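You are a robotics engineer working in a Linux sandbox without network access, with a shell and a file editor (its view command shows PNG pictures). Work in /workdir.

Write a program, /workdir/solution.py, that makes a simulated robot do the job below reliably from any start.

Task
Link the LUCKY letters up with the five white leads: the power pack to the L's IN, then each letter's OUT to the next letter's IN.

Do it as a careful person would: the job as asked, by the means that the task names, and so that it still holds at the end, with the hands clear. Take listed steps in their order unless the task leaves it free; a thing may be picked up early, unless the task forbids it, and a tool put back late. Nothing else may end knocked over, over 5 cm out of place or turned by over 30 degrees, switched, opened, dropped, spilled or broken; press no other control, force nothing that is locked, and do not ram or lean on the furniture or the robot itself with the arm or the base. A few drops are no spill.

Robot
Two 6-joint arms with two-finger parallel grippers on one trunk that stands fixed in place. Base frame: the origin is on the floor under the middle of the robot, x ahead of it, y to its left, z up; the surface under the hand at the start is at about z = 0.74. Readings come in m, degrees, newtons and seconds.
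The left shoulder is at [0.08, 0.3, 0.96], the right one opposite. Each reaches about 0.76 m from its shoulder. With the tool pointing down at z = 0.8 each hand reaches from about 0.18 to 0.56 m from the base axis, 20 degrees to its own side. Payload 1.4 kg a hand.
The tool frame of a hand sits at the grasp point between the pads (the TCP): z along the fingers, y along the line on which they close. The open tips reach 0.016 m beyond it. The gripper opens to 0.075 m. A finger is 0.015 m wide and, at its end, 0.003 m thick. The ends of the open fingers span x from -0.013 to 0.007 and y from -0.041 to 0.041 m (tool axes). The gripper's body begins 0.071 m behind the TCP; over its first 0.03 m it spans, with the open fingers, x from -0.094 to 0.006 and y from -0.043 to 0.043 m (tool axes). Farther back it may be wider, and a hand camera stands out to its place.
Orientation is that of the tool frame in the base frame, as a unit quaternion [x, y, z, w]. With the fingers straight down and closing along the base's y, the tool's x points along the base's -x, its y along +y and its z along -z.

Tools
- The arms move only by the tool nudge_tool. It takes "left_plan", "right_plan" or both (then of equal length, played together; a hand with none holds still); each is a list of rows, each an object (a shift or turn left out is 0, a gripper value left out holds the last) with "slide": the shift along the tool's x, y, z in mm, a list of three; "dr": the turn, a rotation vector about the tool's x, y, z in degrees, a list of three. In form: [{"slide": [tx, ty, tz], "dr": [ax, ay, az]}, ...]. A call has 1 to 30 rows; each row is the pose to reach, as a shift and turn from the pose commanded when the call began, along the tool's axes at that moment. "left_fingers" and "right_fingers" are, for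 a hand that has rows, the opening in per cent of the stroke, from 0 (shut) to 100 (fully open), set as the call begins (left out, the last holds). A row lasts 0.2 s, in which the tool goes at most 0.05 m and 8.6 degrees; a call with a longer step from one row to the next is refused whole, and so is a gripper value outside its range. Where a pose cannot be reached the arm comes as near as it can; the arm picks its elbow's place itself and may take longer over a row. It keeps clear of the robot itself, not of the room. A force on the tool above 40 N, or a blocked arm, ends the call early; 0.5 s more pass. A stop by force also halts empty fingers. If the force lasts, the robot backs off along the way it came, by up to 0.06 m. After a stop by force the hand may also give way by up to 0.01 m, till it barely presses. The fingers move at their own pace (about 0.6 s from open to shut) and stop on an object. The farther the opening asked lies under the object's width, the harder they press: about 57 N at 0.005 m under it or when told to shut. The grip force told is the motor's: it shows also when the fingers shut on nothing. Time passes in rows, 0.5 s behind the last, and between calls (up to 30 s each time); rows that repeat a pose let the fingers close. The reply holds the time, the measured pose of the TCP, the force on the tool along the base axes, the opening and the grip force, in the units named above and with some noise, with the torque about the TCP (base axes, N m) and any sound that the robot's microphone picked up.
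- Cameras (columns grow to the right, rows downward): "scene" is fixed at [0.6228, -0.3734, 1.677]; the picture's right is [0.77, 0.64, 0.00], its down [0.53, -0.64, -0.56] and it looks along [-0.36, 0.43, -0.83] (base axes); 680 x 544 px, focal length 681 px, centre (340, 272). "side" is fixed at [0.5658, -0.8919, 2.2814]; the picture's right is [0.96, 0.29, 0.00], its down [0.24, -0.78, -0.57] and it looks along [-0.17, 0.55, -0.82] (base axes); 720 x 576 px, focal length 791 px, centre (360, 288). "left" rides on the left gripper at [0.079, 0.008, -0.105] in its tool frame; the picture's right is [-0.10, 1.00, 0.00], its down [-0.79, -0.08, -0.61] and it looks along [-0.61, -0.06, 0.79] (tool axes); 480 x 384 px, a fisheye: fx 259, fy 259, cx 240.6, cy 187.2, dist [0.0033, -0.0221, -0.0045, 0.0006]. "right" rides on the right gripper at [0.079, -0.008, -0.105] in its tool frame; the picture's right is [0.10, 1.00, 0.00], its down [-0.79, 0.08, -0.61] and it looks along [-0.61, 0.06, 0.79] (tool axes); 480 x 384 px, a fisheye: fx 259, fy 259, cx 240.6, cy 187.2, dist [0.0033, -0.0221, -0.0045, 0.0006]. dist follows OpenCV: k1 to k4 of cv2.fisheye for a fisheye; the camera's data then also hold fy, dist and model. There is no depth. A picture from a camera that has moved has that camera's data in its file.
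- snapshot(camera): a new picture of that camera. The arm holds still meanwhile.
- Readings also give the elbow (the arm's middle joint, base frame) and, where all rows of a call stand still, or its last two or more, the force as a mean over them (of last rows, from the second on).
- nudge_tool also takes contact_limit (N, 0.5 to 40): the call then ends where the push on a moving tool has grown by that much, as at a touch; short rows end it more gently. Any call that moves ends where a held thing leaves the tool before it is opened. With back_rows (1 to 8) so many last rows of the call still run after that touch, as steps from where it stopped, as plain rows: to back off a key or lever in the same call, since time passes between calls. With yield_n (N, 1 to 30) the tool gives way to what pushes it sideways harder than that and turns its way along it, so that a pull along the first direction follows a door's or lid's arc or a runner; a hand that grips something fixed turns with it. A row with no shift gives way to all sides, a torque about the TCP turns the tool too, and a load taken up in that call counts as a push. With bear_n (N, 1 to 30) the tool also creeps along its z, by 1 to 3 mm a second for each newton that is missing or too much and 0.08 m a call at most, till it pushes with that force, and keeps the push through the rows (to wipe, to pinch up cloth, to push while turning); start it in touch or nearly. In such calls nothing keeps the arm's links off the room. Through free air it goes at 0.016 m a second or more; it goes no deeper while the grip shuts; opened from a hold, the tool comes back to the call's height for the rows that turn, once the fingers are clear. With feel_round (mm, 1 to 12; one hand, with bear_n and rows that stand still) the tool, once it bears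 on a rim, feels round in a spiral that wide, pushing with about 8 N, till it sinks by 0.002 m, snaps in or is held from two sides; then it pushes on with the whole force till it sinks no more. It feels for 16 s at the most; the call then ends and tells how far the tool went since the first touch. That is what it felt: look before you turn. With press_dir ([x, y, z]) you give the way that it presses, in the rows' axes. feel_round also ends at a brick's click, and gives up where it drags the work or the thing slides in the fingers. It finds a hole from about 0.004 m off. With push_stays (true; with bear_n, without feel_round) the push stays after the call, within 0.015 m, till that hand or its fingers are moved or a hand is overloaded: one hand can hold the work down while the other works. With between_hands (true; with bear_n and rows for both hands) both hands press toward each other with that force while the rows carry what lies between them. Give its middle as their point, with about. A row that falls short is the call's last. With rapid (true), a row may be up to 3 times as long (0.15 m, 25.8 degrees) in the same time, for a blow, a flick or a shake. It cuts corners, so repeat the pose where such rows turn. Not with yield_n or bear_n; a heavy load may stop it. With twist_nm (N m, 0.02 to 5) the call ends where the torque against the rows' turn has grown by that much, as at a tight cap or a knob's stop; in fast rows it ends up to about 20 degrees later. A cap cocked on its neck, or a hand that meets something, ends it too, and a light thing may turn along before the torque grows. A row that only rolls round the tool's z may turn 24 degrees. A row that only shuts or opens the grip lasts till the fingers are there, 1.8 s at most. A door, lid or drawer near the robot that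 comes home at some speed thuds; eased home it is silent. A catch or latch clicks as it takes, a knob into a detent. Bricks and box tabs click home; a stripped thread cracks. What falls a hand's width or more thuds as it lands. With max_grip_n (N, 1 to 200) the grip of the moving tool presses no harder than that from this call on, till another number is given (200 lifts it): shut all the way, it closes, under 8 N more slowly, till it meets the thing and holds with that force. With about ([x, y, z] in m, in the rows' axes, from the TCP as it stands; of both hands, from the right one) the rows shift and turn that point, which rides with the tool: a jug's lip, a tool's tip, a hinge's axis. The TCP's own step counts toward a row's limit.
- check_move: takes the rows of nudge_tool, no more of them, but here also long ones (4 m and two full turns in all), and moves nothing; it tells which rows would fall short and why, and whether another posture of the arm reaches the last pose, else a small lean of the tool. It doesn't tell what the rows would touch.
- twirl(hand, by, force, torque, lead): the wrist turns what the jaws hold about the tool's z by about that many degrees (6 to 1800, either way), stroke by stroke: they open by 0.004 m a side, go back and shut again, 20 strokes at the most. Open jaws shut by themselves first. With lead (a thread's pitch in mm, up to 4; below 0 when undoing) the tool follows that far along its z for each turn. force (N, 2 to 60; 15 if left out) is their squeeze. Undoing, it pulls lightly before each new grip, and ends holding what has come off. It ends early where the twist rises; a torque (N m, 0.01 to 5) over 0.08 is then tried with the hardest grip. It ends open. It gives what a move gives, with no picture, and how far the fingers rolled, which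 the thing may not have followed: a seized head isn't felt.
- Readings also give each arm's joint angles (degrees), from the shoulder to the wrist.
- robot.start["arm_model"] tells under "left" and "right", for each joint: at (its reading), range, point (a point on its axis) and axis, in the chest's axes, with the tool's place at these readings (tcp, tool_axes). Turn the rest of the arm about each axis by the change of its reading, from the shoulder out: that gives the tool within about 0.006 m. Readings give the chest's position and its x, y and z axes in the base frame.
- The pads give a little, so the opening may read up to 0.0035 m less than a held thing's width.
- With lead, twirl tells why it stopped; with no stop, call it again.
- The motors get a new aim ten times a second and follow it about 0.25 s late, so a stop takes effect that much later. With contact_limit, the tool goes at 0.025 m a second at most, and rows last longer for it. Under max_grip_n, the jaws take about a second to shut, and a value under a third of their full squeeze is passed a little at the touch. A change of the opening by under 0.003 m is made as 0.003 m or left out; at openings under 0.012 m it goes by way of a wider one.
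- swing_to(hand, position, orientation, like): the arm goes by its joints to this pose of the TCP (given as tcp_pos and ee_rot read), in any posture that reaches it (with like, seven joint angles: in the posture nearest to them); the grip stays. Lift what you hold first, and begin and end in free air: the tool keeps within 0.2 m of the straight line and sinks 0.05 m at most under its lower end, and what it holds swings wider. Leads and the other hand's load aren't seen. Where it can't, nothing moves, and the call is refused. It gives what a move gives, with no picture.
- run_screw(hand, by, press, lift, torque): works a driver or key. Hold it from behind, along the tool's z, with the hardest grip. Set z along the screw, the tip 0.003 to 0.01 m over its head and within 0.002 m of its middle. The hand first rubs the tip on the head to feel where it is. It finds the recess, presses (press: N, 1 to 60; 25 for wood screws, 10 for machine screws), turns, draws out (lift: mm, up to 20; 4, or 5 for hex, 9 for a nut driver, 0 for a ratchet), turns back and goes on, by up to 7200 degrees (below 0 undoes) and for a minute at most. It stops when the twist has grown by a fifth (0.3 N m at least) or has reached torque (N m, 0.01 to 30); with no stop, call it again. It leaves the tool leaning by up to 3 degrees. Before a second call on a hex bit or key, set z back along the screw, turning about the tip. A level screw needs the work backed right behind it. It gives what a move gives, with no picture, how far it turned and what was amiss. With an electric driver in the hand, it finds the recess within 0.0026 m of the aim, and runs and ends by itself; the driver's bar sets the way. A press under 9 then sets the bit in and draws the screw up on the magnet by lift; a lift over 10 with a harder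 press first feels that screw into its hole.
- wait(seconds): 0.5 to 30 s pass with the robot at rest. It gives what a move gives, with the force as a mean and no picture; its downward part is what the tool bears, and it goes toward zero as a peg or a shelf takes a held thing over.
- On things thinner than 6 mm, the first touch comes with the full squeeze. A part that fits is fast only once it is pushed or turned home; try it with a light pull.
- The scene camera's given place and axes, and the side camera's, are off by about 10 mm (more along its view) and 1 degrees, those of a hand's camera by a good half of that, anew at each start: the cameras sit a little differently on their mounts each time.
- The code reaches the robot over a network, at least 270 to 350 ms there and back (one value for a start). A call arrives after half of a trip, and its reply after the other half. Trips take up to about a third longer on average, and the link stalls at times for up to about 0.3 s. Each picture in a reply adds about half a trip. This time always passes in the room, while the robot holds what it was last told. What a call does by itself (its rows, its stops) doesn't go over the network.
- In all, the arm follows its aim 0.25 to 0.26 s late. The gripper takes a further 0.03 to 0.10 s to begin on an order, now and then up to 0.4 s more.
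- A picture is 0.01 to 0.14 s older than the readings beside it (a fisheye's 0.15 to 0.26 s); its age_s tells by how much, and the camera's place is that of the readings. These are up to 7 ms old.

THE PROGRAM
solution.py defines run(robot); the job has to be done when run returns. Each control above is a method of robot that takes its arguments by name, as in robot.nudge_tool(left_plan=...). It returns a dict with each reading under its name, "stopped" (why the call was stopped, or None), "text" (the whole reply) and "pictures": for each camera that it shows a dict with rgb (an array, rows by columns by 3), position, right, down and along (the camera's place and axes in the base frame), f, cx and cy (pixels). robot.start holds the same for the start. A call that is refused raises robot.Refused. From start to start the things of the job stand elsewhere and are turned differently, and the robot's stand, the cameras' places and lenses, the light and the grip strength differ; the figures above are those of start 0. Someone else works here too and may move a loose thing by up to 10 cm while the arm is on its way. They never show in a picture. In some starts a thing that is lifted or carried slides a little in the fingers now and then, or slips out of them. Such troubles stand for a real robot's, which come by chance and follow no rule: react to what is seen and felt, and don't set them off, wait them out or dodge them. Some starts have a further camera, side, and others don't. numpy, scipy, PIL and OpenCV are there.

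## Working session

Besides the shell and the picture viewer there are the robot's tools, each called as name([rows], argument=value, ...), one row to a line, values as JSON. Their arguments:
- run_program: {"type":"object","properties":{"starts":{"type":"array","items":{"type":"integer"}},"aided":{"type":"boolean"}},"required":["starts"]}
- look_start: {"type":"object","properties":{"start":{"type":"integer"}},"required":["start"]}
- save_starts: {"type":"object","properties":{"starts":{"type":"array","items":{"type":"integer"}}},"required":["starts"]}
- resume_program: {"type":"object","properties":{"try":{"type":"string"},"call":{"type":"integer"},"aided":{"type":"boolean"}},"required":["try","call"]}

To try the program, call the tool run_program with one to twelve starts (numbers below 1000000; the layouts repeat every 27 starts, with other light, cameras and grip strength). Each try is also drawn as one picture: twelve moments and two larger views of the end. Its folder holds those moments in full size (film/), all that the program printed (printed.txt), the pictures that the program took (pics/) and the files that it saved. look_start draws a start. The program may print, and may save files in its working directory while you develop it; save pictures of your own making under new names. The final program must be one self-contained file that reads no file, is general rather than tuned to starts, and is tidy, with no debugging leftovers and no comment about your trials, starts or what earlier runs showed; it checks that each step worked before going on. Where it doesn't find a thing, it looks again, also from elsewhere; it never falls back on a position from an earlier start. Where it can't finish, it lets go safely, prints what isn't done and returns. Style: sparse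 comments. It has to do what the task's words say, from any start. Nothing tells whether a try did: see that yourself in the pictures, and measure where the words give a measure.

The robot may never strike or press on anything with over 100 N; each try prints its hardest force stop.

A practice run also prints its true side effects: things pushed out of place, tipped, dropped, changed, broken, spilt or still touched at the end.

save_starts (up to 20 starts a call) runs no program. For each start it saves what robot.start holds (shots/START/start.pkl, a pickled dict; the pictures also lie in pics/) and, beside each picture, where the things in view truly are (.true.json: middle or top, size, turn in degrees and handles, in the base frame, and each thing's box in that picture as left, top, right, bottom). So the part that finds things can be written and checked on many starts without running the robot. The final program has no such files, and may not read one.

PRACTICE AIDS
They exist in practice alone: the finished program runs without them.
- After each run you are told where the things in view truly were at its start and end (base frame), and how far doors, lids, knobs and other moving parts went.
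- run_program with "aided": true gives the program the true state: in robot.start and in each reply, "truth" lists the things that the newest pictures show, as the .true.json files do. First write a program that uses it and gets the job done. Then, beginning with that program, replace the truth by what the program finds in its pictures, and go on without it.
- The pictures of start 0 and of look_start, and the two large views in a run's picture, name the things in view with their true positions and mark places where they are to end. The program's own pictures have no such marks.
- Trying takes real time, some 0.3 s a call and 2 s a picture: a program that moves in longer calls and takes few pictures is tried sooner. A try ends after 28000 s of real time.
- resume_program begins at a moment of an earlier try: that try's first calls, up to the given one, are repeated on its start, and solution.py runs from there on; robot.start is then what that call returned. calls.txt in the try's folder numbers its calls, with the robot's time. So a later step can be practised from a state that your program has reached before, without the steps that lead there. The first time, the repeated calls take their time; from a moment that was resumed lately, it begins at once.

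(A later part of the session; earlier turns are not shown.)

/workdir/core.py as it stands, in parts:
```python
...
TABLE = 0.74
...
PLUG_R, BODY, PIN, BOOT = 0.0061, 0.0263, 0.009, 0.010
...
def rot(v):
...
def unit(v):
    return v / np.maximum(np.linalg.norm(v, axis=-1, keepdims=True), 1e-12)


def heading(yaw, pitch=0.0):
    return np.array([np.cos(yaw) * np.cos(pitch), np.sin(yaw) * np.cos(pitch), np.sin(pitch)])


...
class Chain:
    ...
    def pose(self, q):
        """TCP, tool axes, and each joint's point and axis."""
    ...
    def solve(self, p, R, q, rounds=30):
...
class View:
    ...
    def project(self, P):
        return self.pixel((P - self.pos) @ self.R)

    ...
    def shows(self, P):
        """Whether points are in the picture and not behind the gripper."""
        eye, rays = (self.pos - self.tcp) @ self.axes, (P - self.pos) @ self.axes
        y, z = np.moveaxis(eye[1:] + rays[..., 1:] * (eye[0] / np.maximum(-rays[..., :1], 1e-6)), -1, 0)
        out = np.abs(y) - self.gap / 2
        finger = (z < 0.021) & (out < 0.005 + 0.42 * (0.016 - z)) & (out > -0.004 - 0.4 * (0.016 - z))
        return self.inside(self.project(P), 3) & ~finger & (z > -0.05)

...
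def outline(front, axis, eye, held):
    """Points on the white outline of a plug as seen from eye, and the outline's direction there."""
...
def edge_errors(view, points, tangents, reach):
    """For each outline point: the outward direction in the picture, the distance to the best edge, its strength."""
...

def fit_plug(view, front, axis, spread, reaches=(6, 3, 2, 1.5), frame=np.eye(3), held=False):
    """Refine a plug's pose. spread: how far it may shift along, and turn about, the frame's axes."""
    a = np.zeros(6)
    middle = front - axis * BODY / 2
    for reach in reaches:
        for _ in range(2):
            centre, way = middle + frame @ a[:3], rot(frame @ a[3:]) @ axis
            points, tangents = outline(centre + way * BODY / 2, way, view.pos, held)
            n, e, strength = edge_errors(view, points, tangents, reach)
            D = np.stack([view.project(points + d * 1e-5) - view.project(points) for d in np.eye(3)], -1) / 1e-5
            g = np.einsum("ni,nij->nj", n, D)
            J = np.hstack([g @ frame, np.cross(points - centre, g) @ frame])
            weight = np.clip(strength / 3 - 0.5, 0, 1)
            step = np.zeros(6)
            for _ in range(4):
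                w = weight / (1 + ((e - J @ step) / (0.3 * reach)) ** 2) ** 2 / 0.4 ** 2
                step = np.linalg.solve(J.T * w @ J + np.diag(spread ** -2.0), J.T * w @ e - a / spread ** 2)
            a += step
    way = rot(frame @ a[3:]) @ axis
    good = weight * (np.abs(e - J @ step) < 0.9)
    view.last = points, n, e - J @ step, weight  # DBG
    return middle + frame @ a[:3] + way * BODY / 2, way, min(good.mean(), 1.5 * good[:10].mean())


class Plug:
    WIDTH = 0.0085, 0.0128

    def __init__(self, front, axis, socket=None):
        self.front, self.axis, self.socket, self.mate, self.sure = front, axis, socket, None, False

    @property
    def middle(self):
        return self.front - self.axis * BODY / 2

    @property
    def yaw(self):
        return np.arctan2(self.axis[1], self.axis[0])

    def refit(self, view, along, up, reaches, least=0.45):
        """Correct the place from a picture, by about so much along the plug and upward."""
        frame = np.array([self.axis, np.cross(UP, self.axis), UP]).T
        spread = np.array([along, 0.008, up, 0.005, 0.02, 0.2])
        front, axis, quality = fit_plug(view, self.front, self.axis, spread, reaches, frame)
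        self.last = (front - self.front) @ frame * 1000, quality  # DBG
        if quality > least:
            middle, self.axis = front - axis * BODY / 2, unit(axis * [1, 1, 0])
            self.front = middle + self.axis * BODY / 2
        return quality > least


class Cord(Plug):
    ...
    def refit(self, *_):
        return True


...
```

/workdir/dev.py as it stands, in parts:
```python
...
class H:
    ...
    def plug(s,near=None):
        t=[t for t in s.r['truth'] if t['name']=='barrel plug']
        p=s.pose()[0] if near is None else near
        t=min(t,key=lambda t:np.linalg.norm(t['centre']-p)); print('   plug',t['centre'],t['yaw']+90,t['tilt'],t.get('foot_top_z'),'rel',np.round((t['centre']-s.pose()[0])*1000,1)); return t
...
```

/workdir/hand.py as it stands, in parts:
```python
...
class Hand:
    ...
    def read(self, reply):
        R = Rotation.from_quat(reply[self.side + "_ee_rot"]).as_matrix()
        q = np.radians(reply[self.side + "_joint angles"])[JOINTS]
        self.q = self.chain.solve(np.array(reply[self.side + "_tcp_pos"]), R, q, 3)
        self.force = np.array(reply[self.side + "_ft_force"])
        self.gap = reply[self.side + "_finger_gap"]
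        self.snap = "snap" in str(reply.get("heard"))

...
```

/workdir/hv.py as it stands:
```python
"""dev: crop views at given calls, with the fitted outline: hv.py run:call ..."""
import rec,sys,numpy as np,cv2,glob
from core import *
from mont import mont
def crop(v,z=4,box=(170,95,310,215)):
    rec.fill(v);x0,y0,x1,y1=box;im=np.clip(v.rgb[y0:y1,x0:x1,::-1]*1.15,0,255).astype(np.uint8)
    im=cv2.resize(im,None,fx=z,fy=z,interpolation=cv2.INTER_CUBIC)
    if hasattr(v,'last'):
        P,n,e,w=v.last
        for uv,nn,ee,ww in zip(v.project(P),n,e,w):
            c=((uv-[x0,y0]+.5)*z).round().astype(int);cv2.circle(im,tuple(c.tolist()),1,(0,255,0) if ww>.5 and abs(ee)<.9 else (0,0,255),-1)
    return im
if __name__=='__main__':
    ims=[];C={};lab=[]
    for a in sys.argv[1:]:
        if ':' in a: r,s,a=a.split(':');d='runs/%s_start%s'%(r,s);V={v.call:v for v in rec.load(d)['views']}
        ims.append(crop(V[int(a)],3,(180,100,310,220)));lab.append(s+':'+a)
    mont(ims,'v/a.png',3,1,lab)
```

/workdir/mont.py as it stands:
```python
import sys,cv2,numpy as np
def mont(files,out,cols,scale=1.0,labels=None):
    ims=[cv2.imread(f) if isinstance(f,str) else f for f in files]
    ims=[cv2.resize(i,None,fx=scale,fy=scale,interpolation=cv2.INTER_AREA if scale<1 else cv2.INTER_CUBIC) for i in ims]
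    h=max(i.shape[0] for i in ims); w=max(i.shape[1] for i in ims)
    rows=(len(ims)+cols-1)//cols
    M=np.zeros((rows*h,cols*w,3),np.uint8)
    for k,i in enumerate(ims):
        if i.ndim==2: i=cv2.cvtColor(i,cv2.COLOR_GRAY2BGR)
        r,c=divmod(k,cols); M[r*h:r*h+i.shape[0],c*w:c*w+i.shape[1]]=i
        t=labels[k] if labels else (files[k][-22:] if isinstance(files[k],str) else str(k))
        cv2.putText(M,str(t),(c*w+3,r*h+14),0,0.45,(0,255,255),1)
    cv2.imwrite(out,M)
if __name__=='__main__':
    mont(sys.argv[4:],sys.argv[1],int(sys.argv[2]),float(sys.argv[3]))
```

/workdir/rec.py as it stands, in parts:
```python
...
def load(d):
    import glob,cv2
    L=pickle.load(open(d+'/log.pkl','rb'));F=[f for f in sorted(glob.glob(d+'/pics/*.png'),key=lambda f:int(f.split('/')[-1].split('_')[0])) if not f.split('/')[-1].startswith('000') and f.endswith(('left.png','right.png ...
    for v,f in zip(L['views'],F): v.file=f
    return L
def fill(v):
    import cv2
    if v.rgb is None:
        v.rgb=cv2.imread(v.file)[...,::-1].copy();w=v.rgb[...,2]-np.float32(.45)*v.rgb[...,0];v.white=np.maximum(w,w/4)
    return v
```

View /workdir/v/a.png

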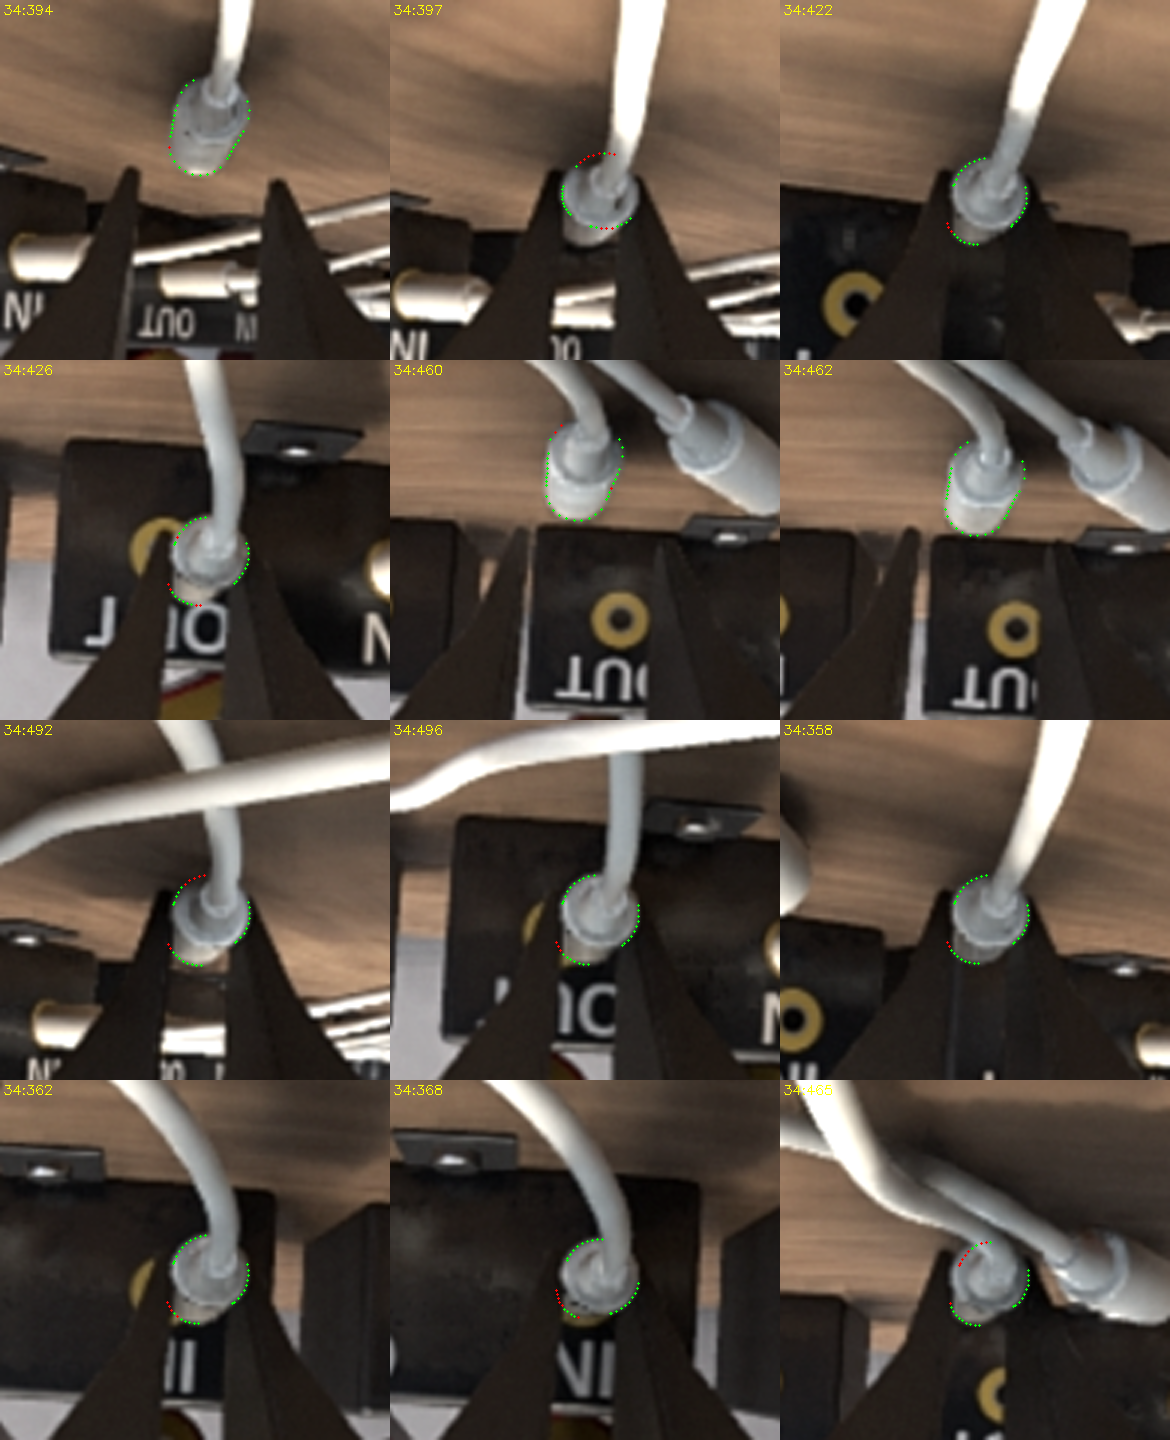

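```bash
cd /workdir; cat > st1.py <<'E'
import re,glob,sys,numpy as np
np.set_printoptions(suppress=True,precision=1,linewidth=200)
def arr(s): return np.array(s.split(),float)
rows=[]
for d in sorted(sum((glob.glob('runs/%s*'%a) for a in sys.argv[1:]),[])):
    L=open(d+'/out.txt').read().split('\n');g=None
    for l in L:
        m=re.search(r'direct (\d) \[(.*?)\] yaw (\S+) (\w+) turn (\S+)',l)
        if m: g=dict(d=d[5:],k=int(m[1]),z=arr(m[2])[2],yaw=np.radians(float(m[3])+float(m[5])),turn=float(m[5]),side=m[4],tips=[],held=[])
        if g is None: continue
        if 'DETOUR' in l: g=None;continue
        m=re.search(r'\[(\d+)\]   down \[(.*?)\] \[(.*?)\]',l)
        if m: g['down']=arr(m[2]);g['F']=arr(m[3])[2];g['call']=int(m[1])
        m=re.search(r'shut \[(.*?)\] \[(.*?)\]',l)
        if m: g['shut']=arr(m[1]);g['f0']=arr(m[2])
        m=re.search(r'held \[(.*?)\] \[(.*?)\] q (\S+)',l)
        if m: g['held'].append(np.r_[arr(m[1]),arr(m[2])[0],float(m[3])])
        m=re.search(r'tip \[(.*?)\]',l)
        if m: g['tips'].append(arr(m[1]))
        if 'press 6' in l and g['z']<750 and 'bear' not in g:
            g['bear']=g['tips'][-1][0];a=np.array([np.cos(g['yaw']),np.sin(g['yaw']),0])
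            rows.append((g['d'],g['call'],g['side'][0],g['F'],g['down']@a,(g['shut']-g['down'])@a,g['down'][2],g['shut'][2],g['bear'],g['tips'][0][0],g['held'][0][3],g['held'][-1][3],g['held'][0][4],g['turn']))
R=np.array([r[3:] for r in rows])
print(len(R));print('F dAlong sAlong dz sz bear first pitch0 pitch1 q0 turn');print(R.mean(0));print(R.std(0));print(np.percentile(R,[0,5,95,100],axis=0))
print(np.corrcoef(R[:,[0,1,2,3,4,5]].T).round(2)*10)
for r in rows:
    if abs(r[5])>1.5 or abs(r[8]-2.5)>2.2 or abs(r[10]-r[11])>3: print(r[:3],np.array(r[3:]))
E
python3 st1.py 014 015 016 017 018
```

```text
189
F dAlong sAlong dz sz bear first pitch0 pitch1 q0 turn
[  6.7  -1.    0.7   0.4   0.9   1.4  -5.3 -43.7 -43.9   0.8   0.3]
[2.3 1.4 0.6 0.6 0.7 1.6 1.5 1.  1.5 0.1 4.7]
[[  2.2  -3.9  -1.5  -1.1  -0.8  -6.1  -9.4 -47.3 -47.5   0.1 -28. ]
 [  3.7  -2.9  -0.1  -0.6  -0.3  -0.8  -6.9 -45.2 -45.8   0.6   0. ]
 [ 10.7   0.7   1.8   1.3   2.1   4.2  -1.8 -42.  -41.1   1.    0. ]
 [ 13.4   8.8   3.6   2.    3.2   6.4   1.7 -39.6 -35.3   1.   20. ]]
[[10.  -2.7  1.6  4.1  3.7  2.3]
 [-2.7 10.   1.2  2.1  2.5 -2.1]
 [ 1.6  1.2 10.   0.6  1.9 -4.1]
 [ 4.1  2.1  0.6 10.   9.   0. ]
 [ 3.7  2.5  1.9  9.  10.  -1. ]
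 [ 2.3 -2.1 -4.1  0.  -1.  10. ]]
('014_start0', 46, 'l') [  9.7  -1.9   0.5   0.2   0.8   2.   -4.8 -43.6 -46.9   0.8   0. ]
('014_start0', 219, 'l') [  6.3  -3.8   1.    0.4   1.2  -1.5  -6.6 -43.5 -44.8   0.7 -28. ]
('014_start0', 341, 'r') [  3.8  -1.2   0.7   0.2   0.7   2.1  -6.8 -40.2 -45.1   0.7   0. ]
('014_start1', 47, 'l') [ 13.4  -1.8   1.5   0.8   1.4  -0.2  -6.3 -43.9 -44.4   0.8   0. ]
('014_start1', 416, 'r') [  6.2  -0.5   1.    0.2   0.8   2.3  -6.8 -44.  -47.5   0.8   0. ]
('014_start5', 126, 'l') [  7.9  -3.1   1.   -0.1   0.1  -0.   -6.  -42.7 -43.7   0.8   0. ]
('014_start5', 163, 'l') [  3.8  -0.9   1.   -0.1   0.   -0.   -5.9 -43.8 -42.8   0.9   0. ]
('014_start5', 208, 'r') [  3.4   1.    1.6   0.6   1.2   0.4  -5.5 -43.2 -43.5   1.    0. ]
('015_start17', 135, 'l') [  5.5   0.5   2.1   1.    2.1   0.6  -1.6 -42.5 -39.7   0.8   0. ]
('015_start17', 223, 'r') [  4.2   0.9   2.2  -0.2   0.6  -1.6  -7.5 -43.5 -42.6   0.9   0. ]
('015_start17', 265, 'r') [  4.3  -0.2   1.9  -0.3   0.3  -1.3  -7.7 -44.2 -44.1   0.9   0. ]
('015_start17', 353, 'r') [  5.2   0.8   1.8  -0.1   0.2   0.4  -5.5 -44.3 -43.6   0.1   0. ]
('015_start17', 398, 'r') [  5.8  -2.2   0.4   0.2   0.1   4.8  -3.8 -45.4 -44.8   0.8   0. ]
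('015_start26', 172, 'l') [  5.   -1.7   0.8   0.8   0.8  -0.2  -7.2 -43.4 -43.4   0.9   0. ]
('015_start26', 257, 'r') [  5.    0.    0.8  -0.1   0.8  -0.3  -6.2 -43.1 -43.3   1.    0. ]
('015_start26', 312, 'r') [  6.7  -2.    1.5  -0.1   1.    0.2  -6.9 -42.9 -43.6   0.9   0. ]
('015_start26', 401, 'r') [  7.3  -1.9   0.9  -0.1   0.9  -0.3  -5.2 -42.7 -42.8   0.9   0. ]
('015_start3', 193, 'r') [  6.5  -1.7   1.3   1.1   1.9   0.   -5.4 -42.8 -43.6   0.9   0. ]
('015_start3', 324, 'r') [  9.7   8.8   2.    2.    3.2  -0.5  -6.3 -39.6 -39.6   0.8   0. ]
('015_start7', 357, 'r') [  4.1   1.    1.5   0.5   1.3  -6.1  -9.4 -40.3 -45.5   0.6   0. ]
('015_start7', 522, 'r') [  5.9   3.    0.6   1.    1.7   0.4  -2.5 -42.6 -38.4   0.6   0. ]
('015_start8', 228, 'l') [ 10.5  -0.1   1.9   1.1   2.2   1.4  -6.4 -43.  -43.8   0.5   0. ]
('015_start8', 330, 'l') [  5.9  -2.3   1.1   0.8   2.1  -0.5  -6.3 -43.7 -42.2   0.8   0. ]
('015_start8', 375, 'r') [  4.5  -1.    0.8  -0.9  -0.1  -0.2  -6.4 -42.6 -43.2   0.8   0. ]
('015_start9', 44, 'l') [  4.7  -1.4   0.3   0.5   1.1  -1.3  -5.6 -44.4 -44.3   0.9   0. ]
('015_start9', 83, 'l') [  5.8  -0.8   1.3   0.7   1.3   0.3  -4.6 -44.  -44.2   0.9   0. ]
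('015_start9', 127, 'l') [  8.2  -0.8   1.5   0.9   1.3   0.8  -6.  -43.9 -44.4   0.8   0. ]
('015_start9', 166, 'l') [  5.3  -1.1  -0.    0.7   1.5   1.9  -5.6 -44.9 -40.5   0.6   0. ]
('015_start9', 239, 'r') [  3.    0.5   0.5  -0.5  -0.1  -0.8  -5.7 -44.1 -43.8   0.9   0. ]
('015_start9', 280, 'r') [  3.8   0.1  -0.   -0.9  -0.4  -0.6  -6.1 -43.5 -43.8   0.8   0. ]
('016_start22', 133, 'l') [  9.3  -2.5   1.    0.4   1.   -0.1  -5.7 -44.1 -43.8   0.9   0. ]
('016_start22', 196, 'l') [  9.8  -2.5   1.7   1.1   1.9   2.1  -6.1 -44.  -43.5   0.8   0. ]
('016_start22', 253, 'l') [  6.9   0.5   0.8   1.6   2.1   0.2  -5.6 -43.2 -43.    1.    0. ]
('016_start22', 315, 'r') [  5.3   0.2   0.6  -0.3   0.3  -0.1  -6.  -42.6 -43.    0.9   0. ]
('016_start30', 61, 'l') [  5.9  -2.    1.2   0.6   1.2  -0.4  -5.1 -43.7 -43.9   1.    0. ]
('016_start30', 289, 'l') [  4.   -0.5   3.    0.4   1.7  -1.4  -2.9 -41.7 -39.5   0.9  20. ]
('016_start30', 356, 'l') [  7.3  -1.2   2.5   0.2   1.3  -0.9  -2.1 -42.3 -35.3   0.9   0. ]
('016_start30', 404, 'r') [  5.4   5.    0.5   2.    2.3  -2.3  -4.9 -42.1 -40.9   0.4  20. ]
('017_start49', 64, 'l') [  9.2  -2.8   1.4   0.5   1.   -0.6  -6.2 -43.8 -46.7   0.7   0. ]
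('018_start33', 168, 'l') [  6.8  -0.6   0.8   0.8   1.4  -0.8  -4.4 -44.  -43.    0.8   0. ]
('018_start33', 597, 'r') [  8.6  -1.5   1.5   0.2   0.7   1.5  -5.2 -43.5 -43.9   0.8   0. ]
('018_start34', 88, 'l') [  4.9  -0.9   0.5  -0.6  -0.5  -0.   -4.4 -43.3 -42.8   0.9   0. ]
('018_start34', 356, 'r') [  8.3  -0.7   2.3   0.7   1.8   3.3  -0.9 -42.  -37.9   0.9  20. ]
('018_start34', 490, 'r') [  5.4   0.5   3.6   0.7   1.5  -0.7  -2.9 -42.2 -38.4   0.8   0. ]
('018_start36', 44, 'l') [  4.9  -2.1   1.2   0.5   1.1  -0.5  -5.8 -44.  -44.1   0.8   0. ]
('018_start36', 83, 'l') [  7.6  -1.9   0.7   0.9   1.3   0.   -5.  -44.1 -44.4   0.8   0. ]
('018_start36', 283, 'r') [  3.4  -2.3   0.3  -1.1  -0.5  -0.4  -5.9 -43.  -44.5   0.7   0. ]
('018_start36', 329, 'r') [  3.9  -1.1  -0.2  -0.1   0.2  -1.   -6.  -46.3 -44.4   0.8   0. ]
('018_start37', 107, 'l') [  8.3  -2.4   0.8   0.7   1.1  -0.1  -5.6 -44.2 -43.4   0.9   0. ]
('018_start37', 266, 'r') [  4.6  -1.    0.4  -0.    0.1   0.3  -5.9 -45.4 -45.4   0.5   0. ]
('018_start37', 328, 'r') [  6.1  -2.2   1.4  -0.4   0.3  -0.4  -6.2 -44.  -44.2   0.9   0. ]
('018_start39', 224, 'r') [  5.4  -1.2   1.4   0.9   1.2   0.   -4.5 -44.1 -43.7   1.    0. ]
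('018_start39', 353, 'r') [  3.8  -1.2   0.4   0.6   0.8  -0.2  -5.8 -45.5 -46.9   0.7   0. ]
('018_start57', 211, 'l') [  5.1  -0.    0.4   1.7   2.1  -0.3  -5.1 -43.4 -43.5   1.    0. ]
('018_start57', 276, 'r') [  3.6  -0.7   0.5  -1.1  -0.6  -0.3  -6.4 -43.  -43.2   0.9   0. ]
('018_start57', 502, 'r') [  5.   -0.7  -0.1   0.6   0.7   6.4  -1.2 -43.7 -47.4   0.6   0. ]
```

```bash
cd /workdir; awk -F'[][]' '($2>=552 && $2<=760)' runs/018_start34/out.txt | grep -v socket | cut -c1-150 | head -70; python3 - <<'E'
import rec,cv2,numpy as np
from mont import mont
L=rec.load('runs/018_start34');V={v.call:v for v in L['views']}
ims=[];lab=[]
for c in (519,521,524,550,552,555,588,590,593):
    v=V[c];im=cv2.imread(v.file)
    im=im[20:240,100:380]
    ims.append(cv2.resize(im,None,fx=2,fy=2,interpolation=cv2.INTER_CUBIC));lab.append(str(c))
mont(ims,'v/a.png',3,1,lab)
E
```

```text
[552] MAP 20 S8(472,-308,0)>1 (440,-380,-50)>0
[552] direct 9 [ 440.45 -380.19  746.1 ] yaw -50 right turn 0 strain 0.57
[555]   over [ 8.04  6.06 40.2 ] refit [-2.11 -0.38 -0.71] 0.53125 2
[557]   over [2.64 4.03 1.67] refit [-0.05  0.23  0.17] 0.4375 3
[559]   over [ 0.76  2.02 -0.8 ] refit [-0.01  0.46  0.05] 0.38642552 3
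[561]   LOST 0.6 (array([-0.01,  0.09, -0.07]), np.float32(0.34524897))
[568] MAP 21 S8(472,-308,0)>1 (439,-379,-50)>0
[568] direct 9 [ 438.71 -378.77  746.09] yaw -50 right turn 0 strain 0.57
[568] DETOUR Cord [ 417.21 -351.32  746.1 ] right [ 0. 30.  0.] [ 351.3  -378.76  746.1 ]
[571]   over [ 1.71  1.54 40.11] refit 3
[573]   over [4.46 2.85 2.76] refit 2
[575]   over [-0.35  3.14 -0.74] refit 2
[577]   over [ 1.43 -0.48  0.64] refit 2
[578]   down [-0.53  0.12 -0.15] [-0.7 -1.2  5.7]
[579]   shut [-3.63 -3.21  0.03] [-13.16   0.    18.62] 0.0014
[590] MAP 22 S8(472,-308,0)>1 (394,-381,-40)>0
[590] direct 9 [ 394.07 -381.29  746.1 ] yaw -40 right turn 20 strain 0.74
[593]   over [-1.64 -3.14 38.07] refit [-0.92  0.93 -0.56] 0.46875 3
[595]   LOST 0.9 (array([ 0.05, -0.4 ,  1.03]), np.float32(0.10281615))
[602] MAP 23 S8(472,-307,0)>1 (395,-381,-40)>0
[602] direct 9 [ 395.07 -381.    746.1 ] yaw -40 right turn -20 strain 0.59
[605]   LOST 1 (array([-1.51, -0.79, -0.69]), np.float32(0.3210668))
[611] MAP 24 S8(472,-308,0)>1 (395,-381,-40)>0
[611] direct 9 [ 395.07 -380.9   746.1 ] yaw -40 right turn 0 strain 0.67
[611] DETOUR Cord [ 369.34 -357.35  746.1 ] right [0. 0. 0.] [ 351.3  -378.76  746.1 ]
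[614]   over [ 3.66  1.03 40.39] refit 1
[616]   over [5.24 3.33 0.44] refit 1
[618]   over [0.7  1.97 1.17] refit 0
[620]   over [-0.2   0.51  0.19] refit 0
[621]   down [-0.05  0.37 -0.59] [-0.6 -1.5  2.5]
[622]   shut [ 0.64  2.35 -0.28] [-14.82  -0.    11.18] 0.0051
[629] MAP 25 S8(472,-308,0)>1 (399,-377,-40)>0
[629] direct 9 [ 399.07 -377.42  746.1 ] yaw -40 right turn 0 strain 0.66
[632]   over [ 3.39  2.96 38.75] refit [-1.44 -1.69 -0.61] 0.45199454 3
[634]   over [ 3.47  5.5  -0.85] refit [ 0.16 -0.72  1.21] 0.49385908 2
[636]   LOST 0.7 (array([0.1 , 1.42, 0.69]), np.float32(0.2689734))
[643] MAP 26 S8(472,-308,0)>1 (397,-376,-42)>0
[643] direct 9 [ 396.89 -376.23  746.1 ] yaw -42 right turn 0 strain 0.65
[646]   over [ 3.69  3.91 38.99] refit [-0.51  0.05 -0.03] 0.5637765 3
[648]   LOST 0.9 (array([-0.  , -0.88, -0.02]), np.float32(0.107955016))
[655] MAP 27 S8(472,-308,0)>1 (400,-376,-40)>0
[655] direct 9 [ 400.07 -376.38  746.1 ] yaw -40 right turn 20 strain 0.72
[655] DETOUR Cord [ 374.05 -353.25  746.1 ] right [0. 0. 0.] [ 351.3  -378.76  746.1 ]
[658]   over [ 3.35  0.5  39.82] refit 2
[660]   over [5.53 4.57 1.98] refit 2
[662]   over [0.44 2.02 0.  ] refit 0
[663]   down [ 0.38  1.68 -1.16] [-0.5  0.6  2.4]
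[664]   shut [ 1.28  4.64 -0.65] [-15.42  -0.    10.73] 0.0048
[675] MAP 28 S8(472,-308,0)>1 (403,-384,-30)>0
[675] direct 9 [ 403.39 -383.77  746.1 ] yaw -30 right turn -20 strain 0.61
[678]   LOST 1 (array([-1.37, -1.82, -0.58]), np.float32(0.28241897))
[685] MAP 29 S0(472,204,0)>1 S1(472,121,0)>0 S8(471,-308,0)
[685] LINK 0 [(0, 1, True), (1, 0, True), (8, None, False)]
[689] MAP 30 S2(472,67,0)>1 S3(472,-4,0)>0 S8(471,-308,0)
[689] LINK 1 [(2, 3, True), (3, 2, True), (8, None, False)]
[694] MAP 31 S4(471,-58,0)>1 S5(472,-129,0)>0 S8(471,-308,0)
[694] LINK 2 [(4, 5, True), (5, 4, True), (8, None, False)]
[698] MAP 32 S6(472,-183,0)>1 S7(472,-254,0)>0 S8(471,-308,0)>3 (405,-384,-10)>2
[698] LINK 3 [(6, 7, True), (7, 6, True), (8, None, True)]
[702] MAP 33 S8(472,-308,0)>1 (404,-385,-30)>0
[702] direct 9 [ 404.39 -384.79  746.1 ] yaw -30 right turn 0 strain 0.68
[705]   over [ 2.32 -0.52 39.3 ] refit [-2.32 -0.61 -1.13] 0.5 3
[707]   over [ 7.78 11.08  0.09] refit [-0.24 -2.54  0.71] 0.5385545 2
[709]   LOST 0.7 (array([-0.08, -5.18, -0.13]), np.float32(0.094216906))
[716] MAP 34 S8(472,-308,0)>1 (404,-384,-30)>0
[716] direct 9 [ 404.39 -383.6   746.1 ] yaw -30 right turn 0 strain 0.68
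[719]   over [ 3.22 -0.36 40.51] refit [-1.87 -1.38 -0.8 ] 0.5 3
[721]   over [ 8.11 14.54 -1.07] refit [-1.19 -0.51  0.76] 0.45000002 2
[723]   LOST 0.7 (array([-0.98,  0.11,  0.23]), np.float32(0.14503834))
[730] MAP 35 S8(472,-308,0)>1 (403,-387,-40)>0
```

View /workdir/v/a.png

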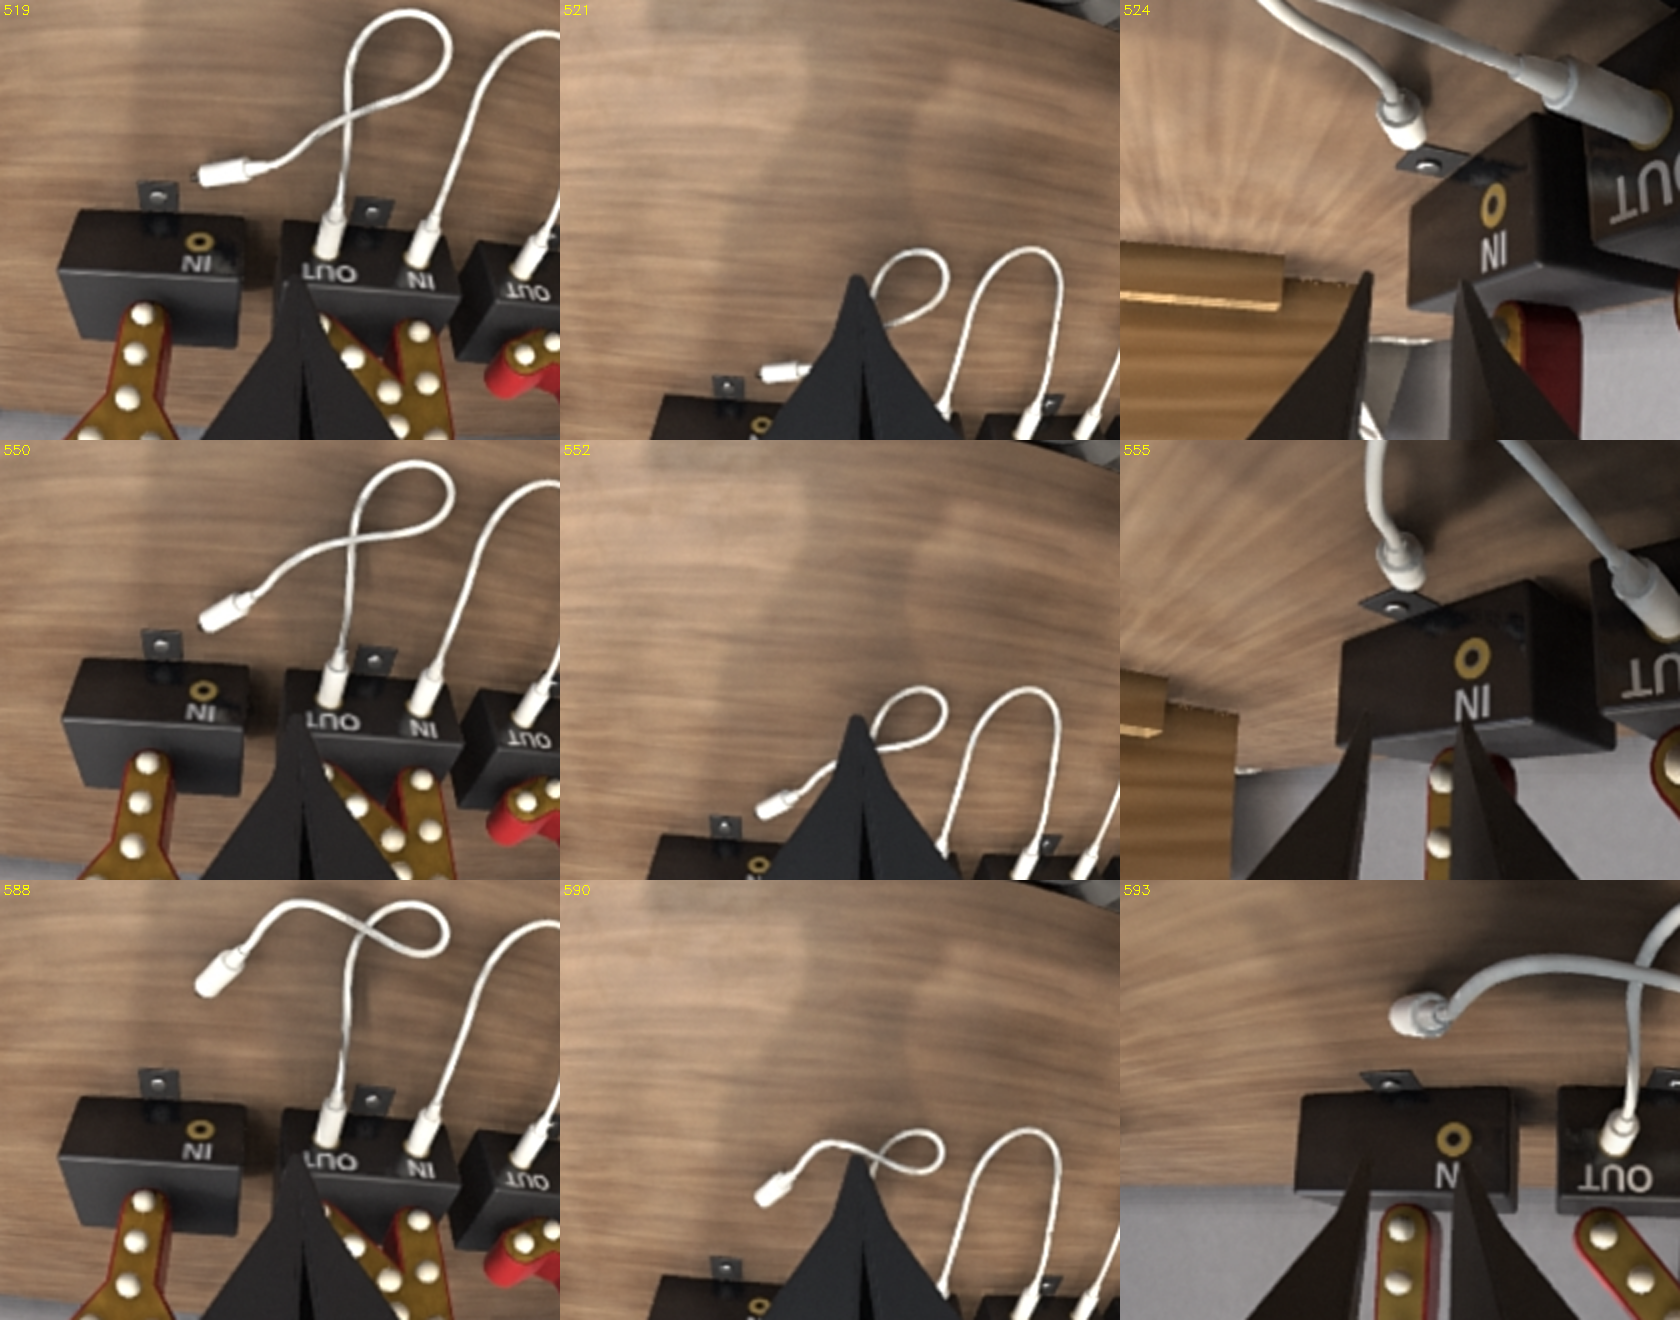

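```bash
cd /workdir; cp core.py core_v4.py; cp job.py job_v4.py; cp hand.py hand_v4.py
python3 - <<'E'
s=open('core.py').read()
a=s.index('def fit_plug');b=s.index('class Plug:')
s=s[:a]+'''def outline_terms(view, middle, axis, frame, reach, held):
    """Pixel errors of a plug's outline, their derivatives by its pose, and their weights."""
    points, tangents = outline(middle + axis * BODY / 2, axis, view.pos, held)
    n, e, strength = edge_errors(view, points, tangents, reach)
    D = np.stack([view.project(points + d * 1e-5) - view.project(points) for d in np.eye(3)], -1) / 1e-5
    g = np.einsum("ni,nij->nj", n, D)
    view.last = points, n, e, np.clip(strength / 3 - 0.5, 0, 1)  # DBG
    return e, np.hstack([g @ frame, np.cross(points - middle, g) @ frame]), np.clip(strength / 3 - 0.5, 0, 1)


def fit_plug(views, front, axis, spread, reaches, frame=np.eye(3), held=False):
    """Refine a plug's pose. spread: how far it may shift along, and turn about, the frame's axes."""
    a = np.zeros(6)
    middle = front - axis * BODY / 2
    for reach in np.repeat(reaches, 2):
        terms = [outline_terms(v, middle + frame @ a[:3], rot(frame @ a[3:]) @ axis, frame, reach, held) for v in views]
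        e, J, weight = map(np.concatenate, zip(*terms))
        step = np.zeros(6)
        for _ in range(4):
            w = weight / (1 + ((e - J @ step) / (0.3 * reach)) ** 2) ** 2 / 0.4 ** 2
            step = np.linalg.solve(J.T * w @ J + np.diag(spread ** -2.0), J.T * w @ e - a / spread ** 2)
        a += step
    way = rot(frame @ a[3:]) @ axis
    good = weight * (np.abs(e - J @ step) < 0.9)
    return middle + frame @ a[:3] + way * BODY / 2, way, min(good.mean(), 1.5 * good[:10].mean())


'''+s[b:]
s=s.replace("fit_plug(view, self.front","fit_plug([view], self.front")
open('core.py','w').write(s)
s=open('job.py').read().replace("fit_plug(view,","fit_plug([view],");open('job.py','w').write(s)
E
cat > t9.py <<'E'
import rec,sys,re,numpy as np,cv2
from core import *
from hv import crop
from mont import mont
def tipped(plug,views,eye):
    fits=[]
    for pitch in np.radians([-10,-20,-30,10]):
        z=TABLE+max(PLUG_R+BODY/2*abs(np.sin(pitch)),0.003+(BODY/2+PIN)*-np.sin(pitch))
        middle=eye+(plug.middle-eye)*(eye[2]-z)/(eye[2]-plug.middle[2]);axis=heading(plug.yaw,pitch)
        frame=rot([0,0,plug.yaw])
        fits.append(fit_plug(views,middle+axis*BODY/2,axis,np.array([.004,.004,.004,.005,.2,.2]),(6,4,3,2,1.5),frame))
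    return fits
for d in sys.argv[1:]:
  L=rec.load(d);V={v.call:v for v in L['views']};cs=sorted(V);ims=[];lab=[]
  for l in open(d+'/out.txt'):
    m=re.search(r'\[(\d+)\] direct (\d) \[(.*?)\] yaw (\S+)',l)
    if not m: continue
    c=int(m[1]);f=np.array(m[3].split(),float)/1000
    if f[2]>.75 or c==cs[-1]: continue
    i=cs.index(c);h=V[cs[i+1]];plug=Plug(f,heading(np.radians(float(m[4]))))
    if np.linalg.norm(h.tcp-plug.middle)>.075 or np.linalg.norm((h.tcp-plug.middle)[:2])>.02: continue
    ms=[rec.fill(V[k]) for k in cs[i-1:i+1]];rec.fill(h)
    ms=[v for v in ms if v.shows(plug.front-np.outer([0,BODY],plug.axis)).all()]
    if not ms: continue
    src=max(ms,key=lambda v:-unit(plug.middle-v.pos)[2])
    p2=Plug(f,plug.axis);p2.refit(h,.0015,.0007,(9,5,3,2,1.5),0);q0=p2.last[1]
    if q0>.8 and 0: continue
    fits=tipped(plug,[h]+ms,src.pos);b=max(fits,key=lambda f:f[2])
    print(c,len(ms),'flat %.2f'%q0,'|',*['%.0f z%.1f q%.2f;'%(np.degrees(np.arcsin(a[2])),(f-a*BODY/2)[2]*1000-740,q) for f,a,q in fits],'best',(b[0]-b[1]*BODY/2)*1000,round(np.degrees(np.arctan2(b[1][1],b[1][0]))))
E
python3 t9.py runs/018_start34
```

```text
38 1 flat 1.00 | -0 z6.1 q1.00; -0 z6.1 q1.00; -30 z9.7 q0.72; -0 z6.1 q1.00; best [421.39 171.99 746.09] 30
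80 1 flat 0.94 | -3 z6.6 q0.92; -3 z6.6 q0.94; -9 z8.0 q0.94; -3 z6.6 q0.94; best [443.36 135.08 746.61] -6
122 1 flat 1.00 | -1 z6.7 q1.00; -1 z6.7 q1.00; -9 z8.4 q0.91; -1 z6.7 q1.00; best [400.48  -5.24 746.7 ] -5
166 1 flat 1.00 | -1 z6.2 q1.00; -1 z6.4 q1.00; -30 z9.2 q0.30; -1 z6.2 q1.00; best [423.2   53.63 746.24] 14
210 2 flat 0.97 | -2 z7.4 q0.98; -2 z7.4 q0.98; -18 z11.0 q0.86; -2 z7.3 q0.98; best [348.78 -69.38 747.37] 22
250 2 flat 0.97 | -3 z7.0 q0.96; -3 z7.1 q0.96; -4 z7.1 q0.96; -3 z7.0 q0.95; best [340.8  -19.69 747.03] 71
328 1 flat 1.00 | 1 z7.1 q1.00; 1 z7.2 q1.00; 0 z7.3 q1.00; 2 z7.0 q1.00; best [ 320.62 -223.47  747.09] -30
348 1 flat 1.00 | -2 z6.4 q1.00; -2 z6.4 q1.00; -25 z11.3 q0.69; -2 z6.4 q1.00; best [ 405.17 -246.09  746.38] 10
387 2 flat 1.00 | -2 z6.7 q1.00; -2 z6.8 q1.00; -2 z6.8 q1.00; -2 z6.7 q1.00; best [ 376.05 -173.01  746.73] 49
410 1 flat 1.00 | -1 z6.1 q1.00; -1 z6.1 q1.00; -1 z6.2 q1.00; -1 z6.0 q1.00; best [ 426.77 -174.96  746.07] 23
455 1 flat 0.97 | -2 z6.6 q0.98; -3 z6.7 q0.98; -19 z10.7 q0.92; -2 z6.6 q0.98; best [ 396.42 -320.9   746.63] -3
482 1 flat 1.00 | -2 z6.4 q1.00; -2 z6.5 q1.00; -14 z9.4 q0.80; -1 z6.4 q1.00; best [ 385.96 -321.35  746.45] 57
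521 1 flat 0.59 | -16 z9.4 q0.92; -16 z9.5 q0.92; -24 z12.2 q0.74; -15 z9.4 q0.92; best [ 433.65 -366.12  749.45] -63
552 1 flat 0.53 | -18 z9.7 q0.89; -18 z9.7 q0.88; -18 z9.8 q0.88; -18 z9.7 q0.89; best [ 427.92 -369.28  749.73] -42
590 2 flat 0.47 | -26 z12.0 q1.00; -26 z12.0 q1.00; -26 z12.0 q1.00; -26 z12.0 q1.00; best [ 380.83 -372.    751.95] -31
602 2 flat 0.32 | -26 z11.6 q0.96; -26 z11.7 q0.96; -26 z11.7 q0.96; -7 z7.4 q0.62; best [ 381.65 -371.75  751.65] -33
629 2 flat 0.45 | -25 z11.8 q0.91; -25 z11.8 q0.91; -25 z11.9 q0.91; -25 z11.8 q0.91; best [ 384.94 -368.58  751.84] -35
643 2 flat 0.56 | -25 z11.6 q0.95; -25 z11.6 q0.94; -25 z11.6 q0.93; -25 z11.6 q0.94; best [ 385.65 -368.25  751.56] -34
675 2 flat 0.28 | -28 z11.5 q0.93; -28 z11.5 q0.93; -28 z11.6 q0.93; -27 z11.5 q0.94; best [ 388.93 -376.96  751.53] -26
702 2 flat 0.50 | -26 z11.6 q0.95; -26 z11.7 q0.95; -31 z8.5 q0.94; -27 z11.4 q0.79; best [ 388.68 -377.05  751.62] -27
716 2 flat 0.50 | -27 z12.1 q0.97; -27 z12.1 q0.97; -25 z11.7 q0.95; -26 z11.6 q0.95; best [ 388.84 -376.58  752.09] -29
730 2 flat 0.66 | -26 z11.3 q1.00; -26 z11.3 q1.00; -26 z11.4 q1.00; -26 z11.3 q1.00; best [ 389.73 -376.71  751.27] -30
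750 2 flat 0.44 | -26 z11.2 q0.96; -26 z11.2 q0.96; -26 z11.2 q0.96; -26 z11.2 q0.97; best [ 410.14 -395.92  751.15] -31
760 2 flat 0.47 | -26 z11.4 q0.97; -26 z11.4 q0.97; -26 z11.4 q0.97; -26 z11.4 q0.97; best [ 409.93 -395.66  751.4 ] -31
794 2 flat 0.47 | -26 z11.9 q1.00; -26 z11.9 q1.00; -26 z11.9 q1.00; -26 z11.9 q1.00; best [ 383.75 -377.    751.93] -28
806 2 flat 0.56 | -27 z11.4 q0.87; -27 z11.4 q0.86; -27 z11.4 q0.88; -27 z11.4 q0.86; best [ 385.02 -377.02  751.38] -30
838 2 flat 0.31 | -27 z11.8 q0.94; -27 z11.8 q0.95; -27 z11.8 q0.94; -27 z11.8 q0.94; best [ 386.68 -377.36  751.79] -26
865 2 flat 0.51 | -26 z11.9 q0.97; -26 z11.9 q0.97; -28 z13.1 q0.89; -26 z11.9 q0.97; best [ 386.62 -377.36  751.93] -26
879 2 flat 0.53 | -27 z11.9 q0.96; -27 z12.0 q0.96; -27 z12.0 q0.96; -27 z12.0 q0.96; best [ 387.58 -376.43  751.93] -29
891 2 flat 0.66 | -28 z13.1 q0.98; -28 z13.1 q0.98; -28 z13.2 q0.98; -28 z13.1 q0.98; best [ 387.67 -376.64  753.08] -29
915 1 flat 0.38 | -26 z11.1 q1.00; -26 z11.1 q1.00; -26 z11.1 q1.00; -26 z11.1 q1.00; best [ 409.08 -348.75  751.09] 1
924 1 flat 0.38 | -27 z11.5 q0.92; -27 z11.5 q0.92; -27 z11.5 q0.92; -27 z11.5 q0.94; best [ 408.9  -348.69  751.51] 2
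957 1 flat 0.47 | -26 z11.3 q1.00; -26 z11.3 q1.00; -26 z11.3 q1.00; -6 z3.0 q0.59; best [ 409.61 -348.01  751.28] 1
969 1 flat 0.47 | -29 z9.5 q0.80; -26 z11.3 q0.97; -26 z11.3 q0.97; -6 z2.4 q0.52; best [ 409.61 -347.99  751.3 ] 1
1017 2 flat 0.30 | -26 z11.3 q0.97; -26 z11.3 q0.97; -26 z11.3 q0.98; -26 z11.3 q0.97; best [ 400.67 -374.79  751.3 ] -18
```

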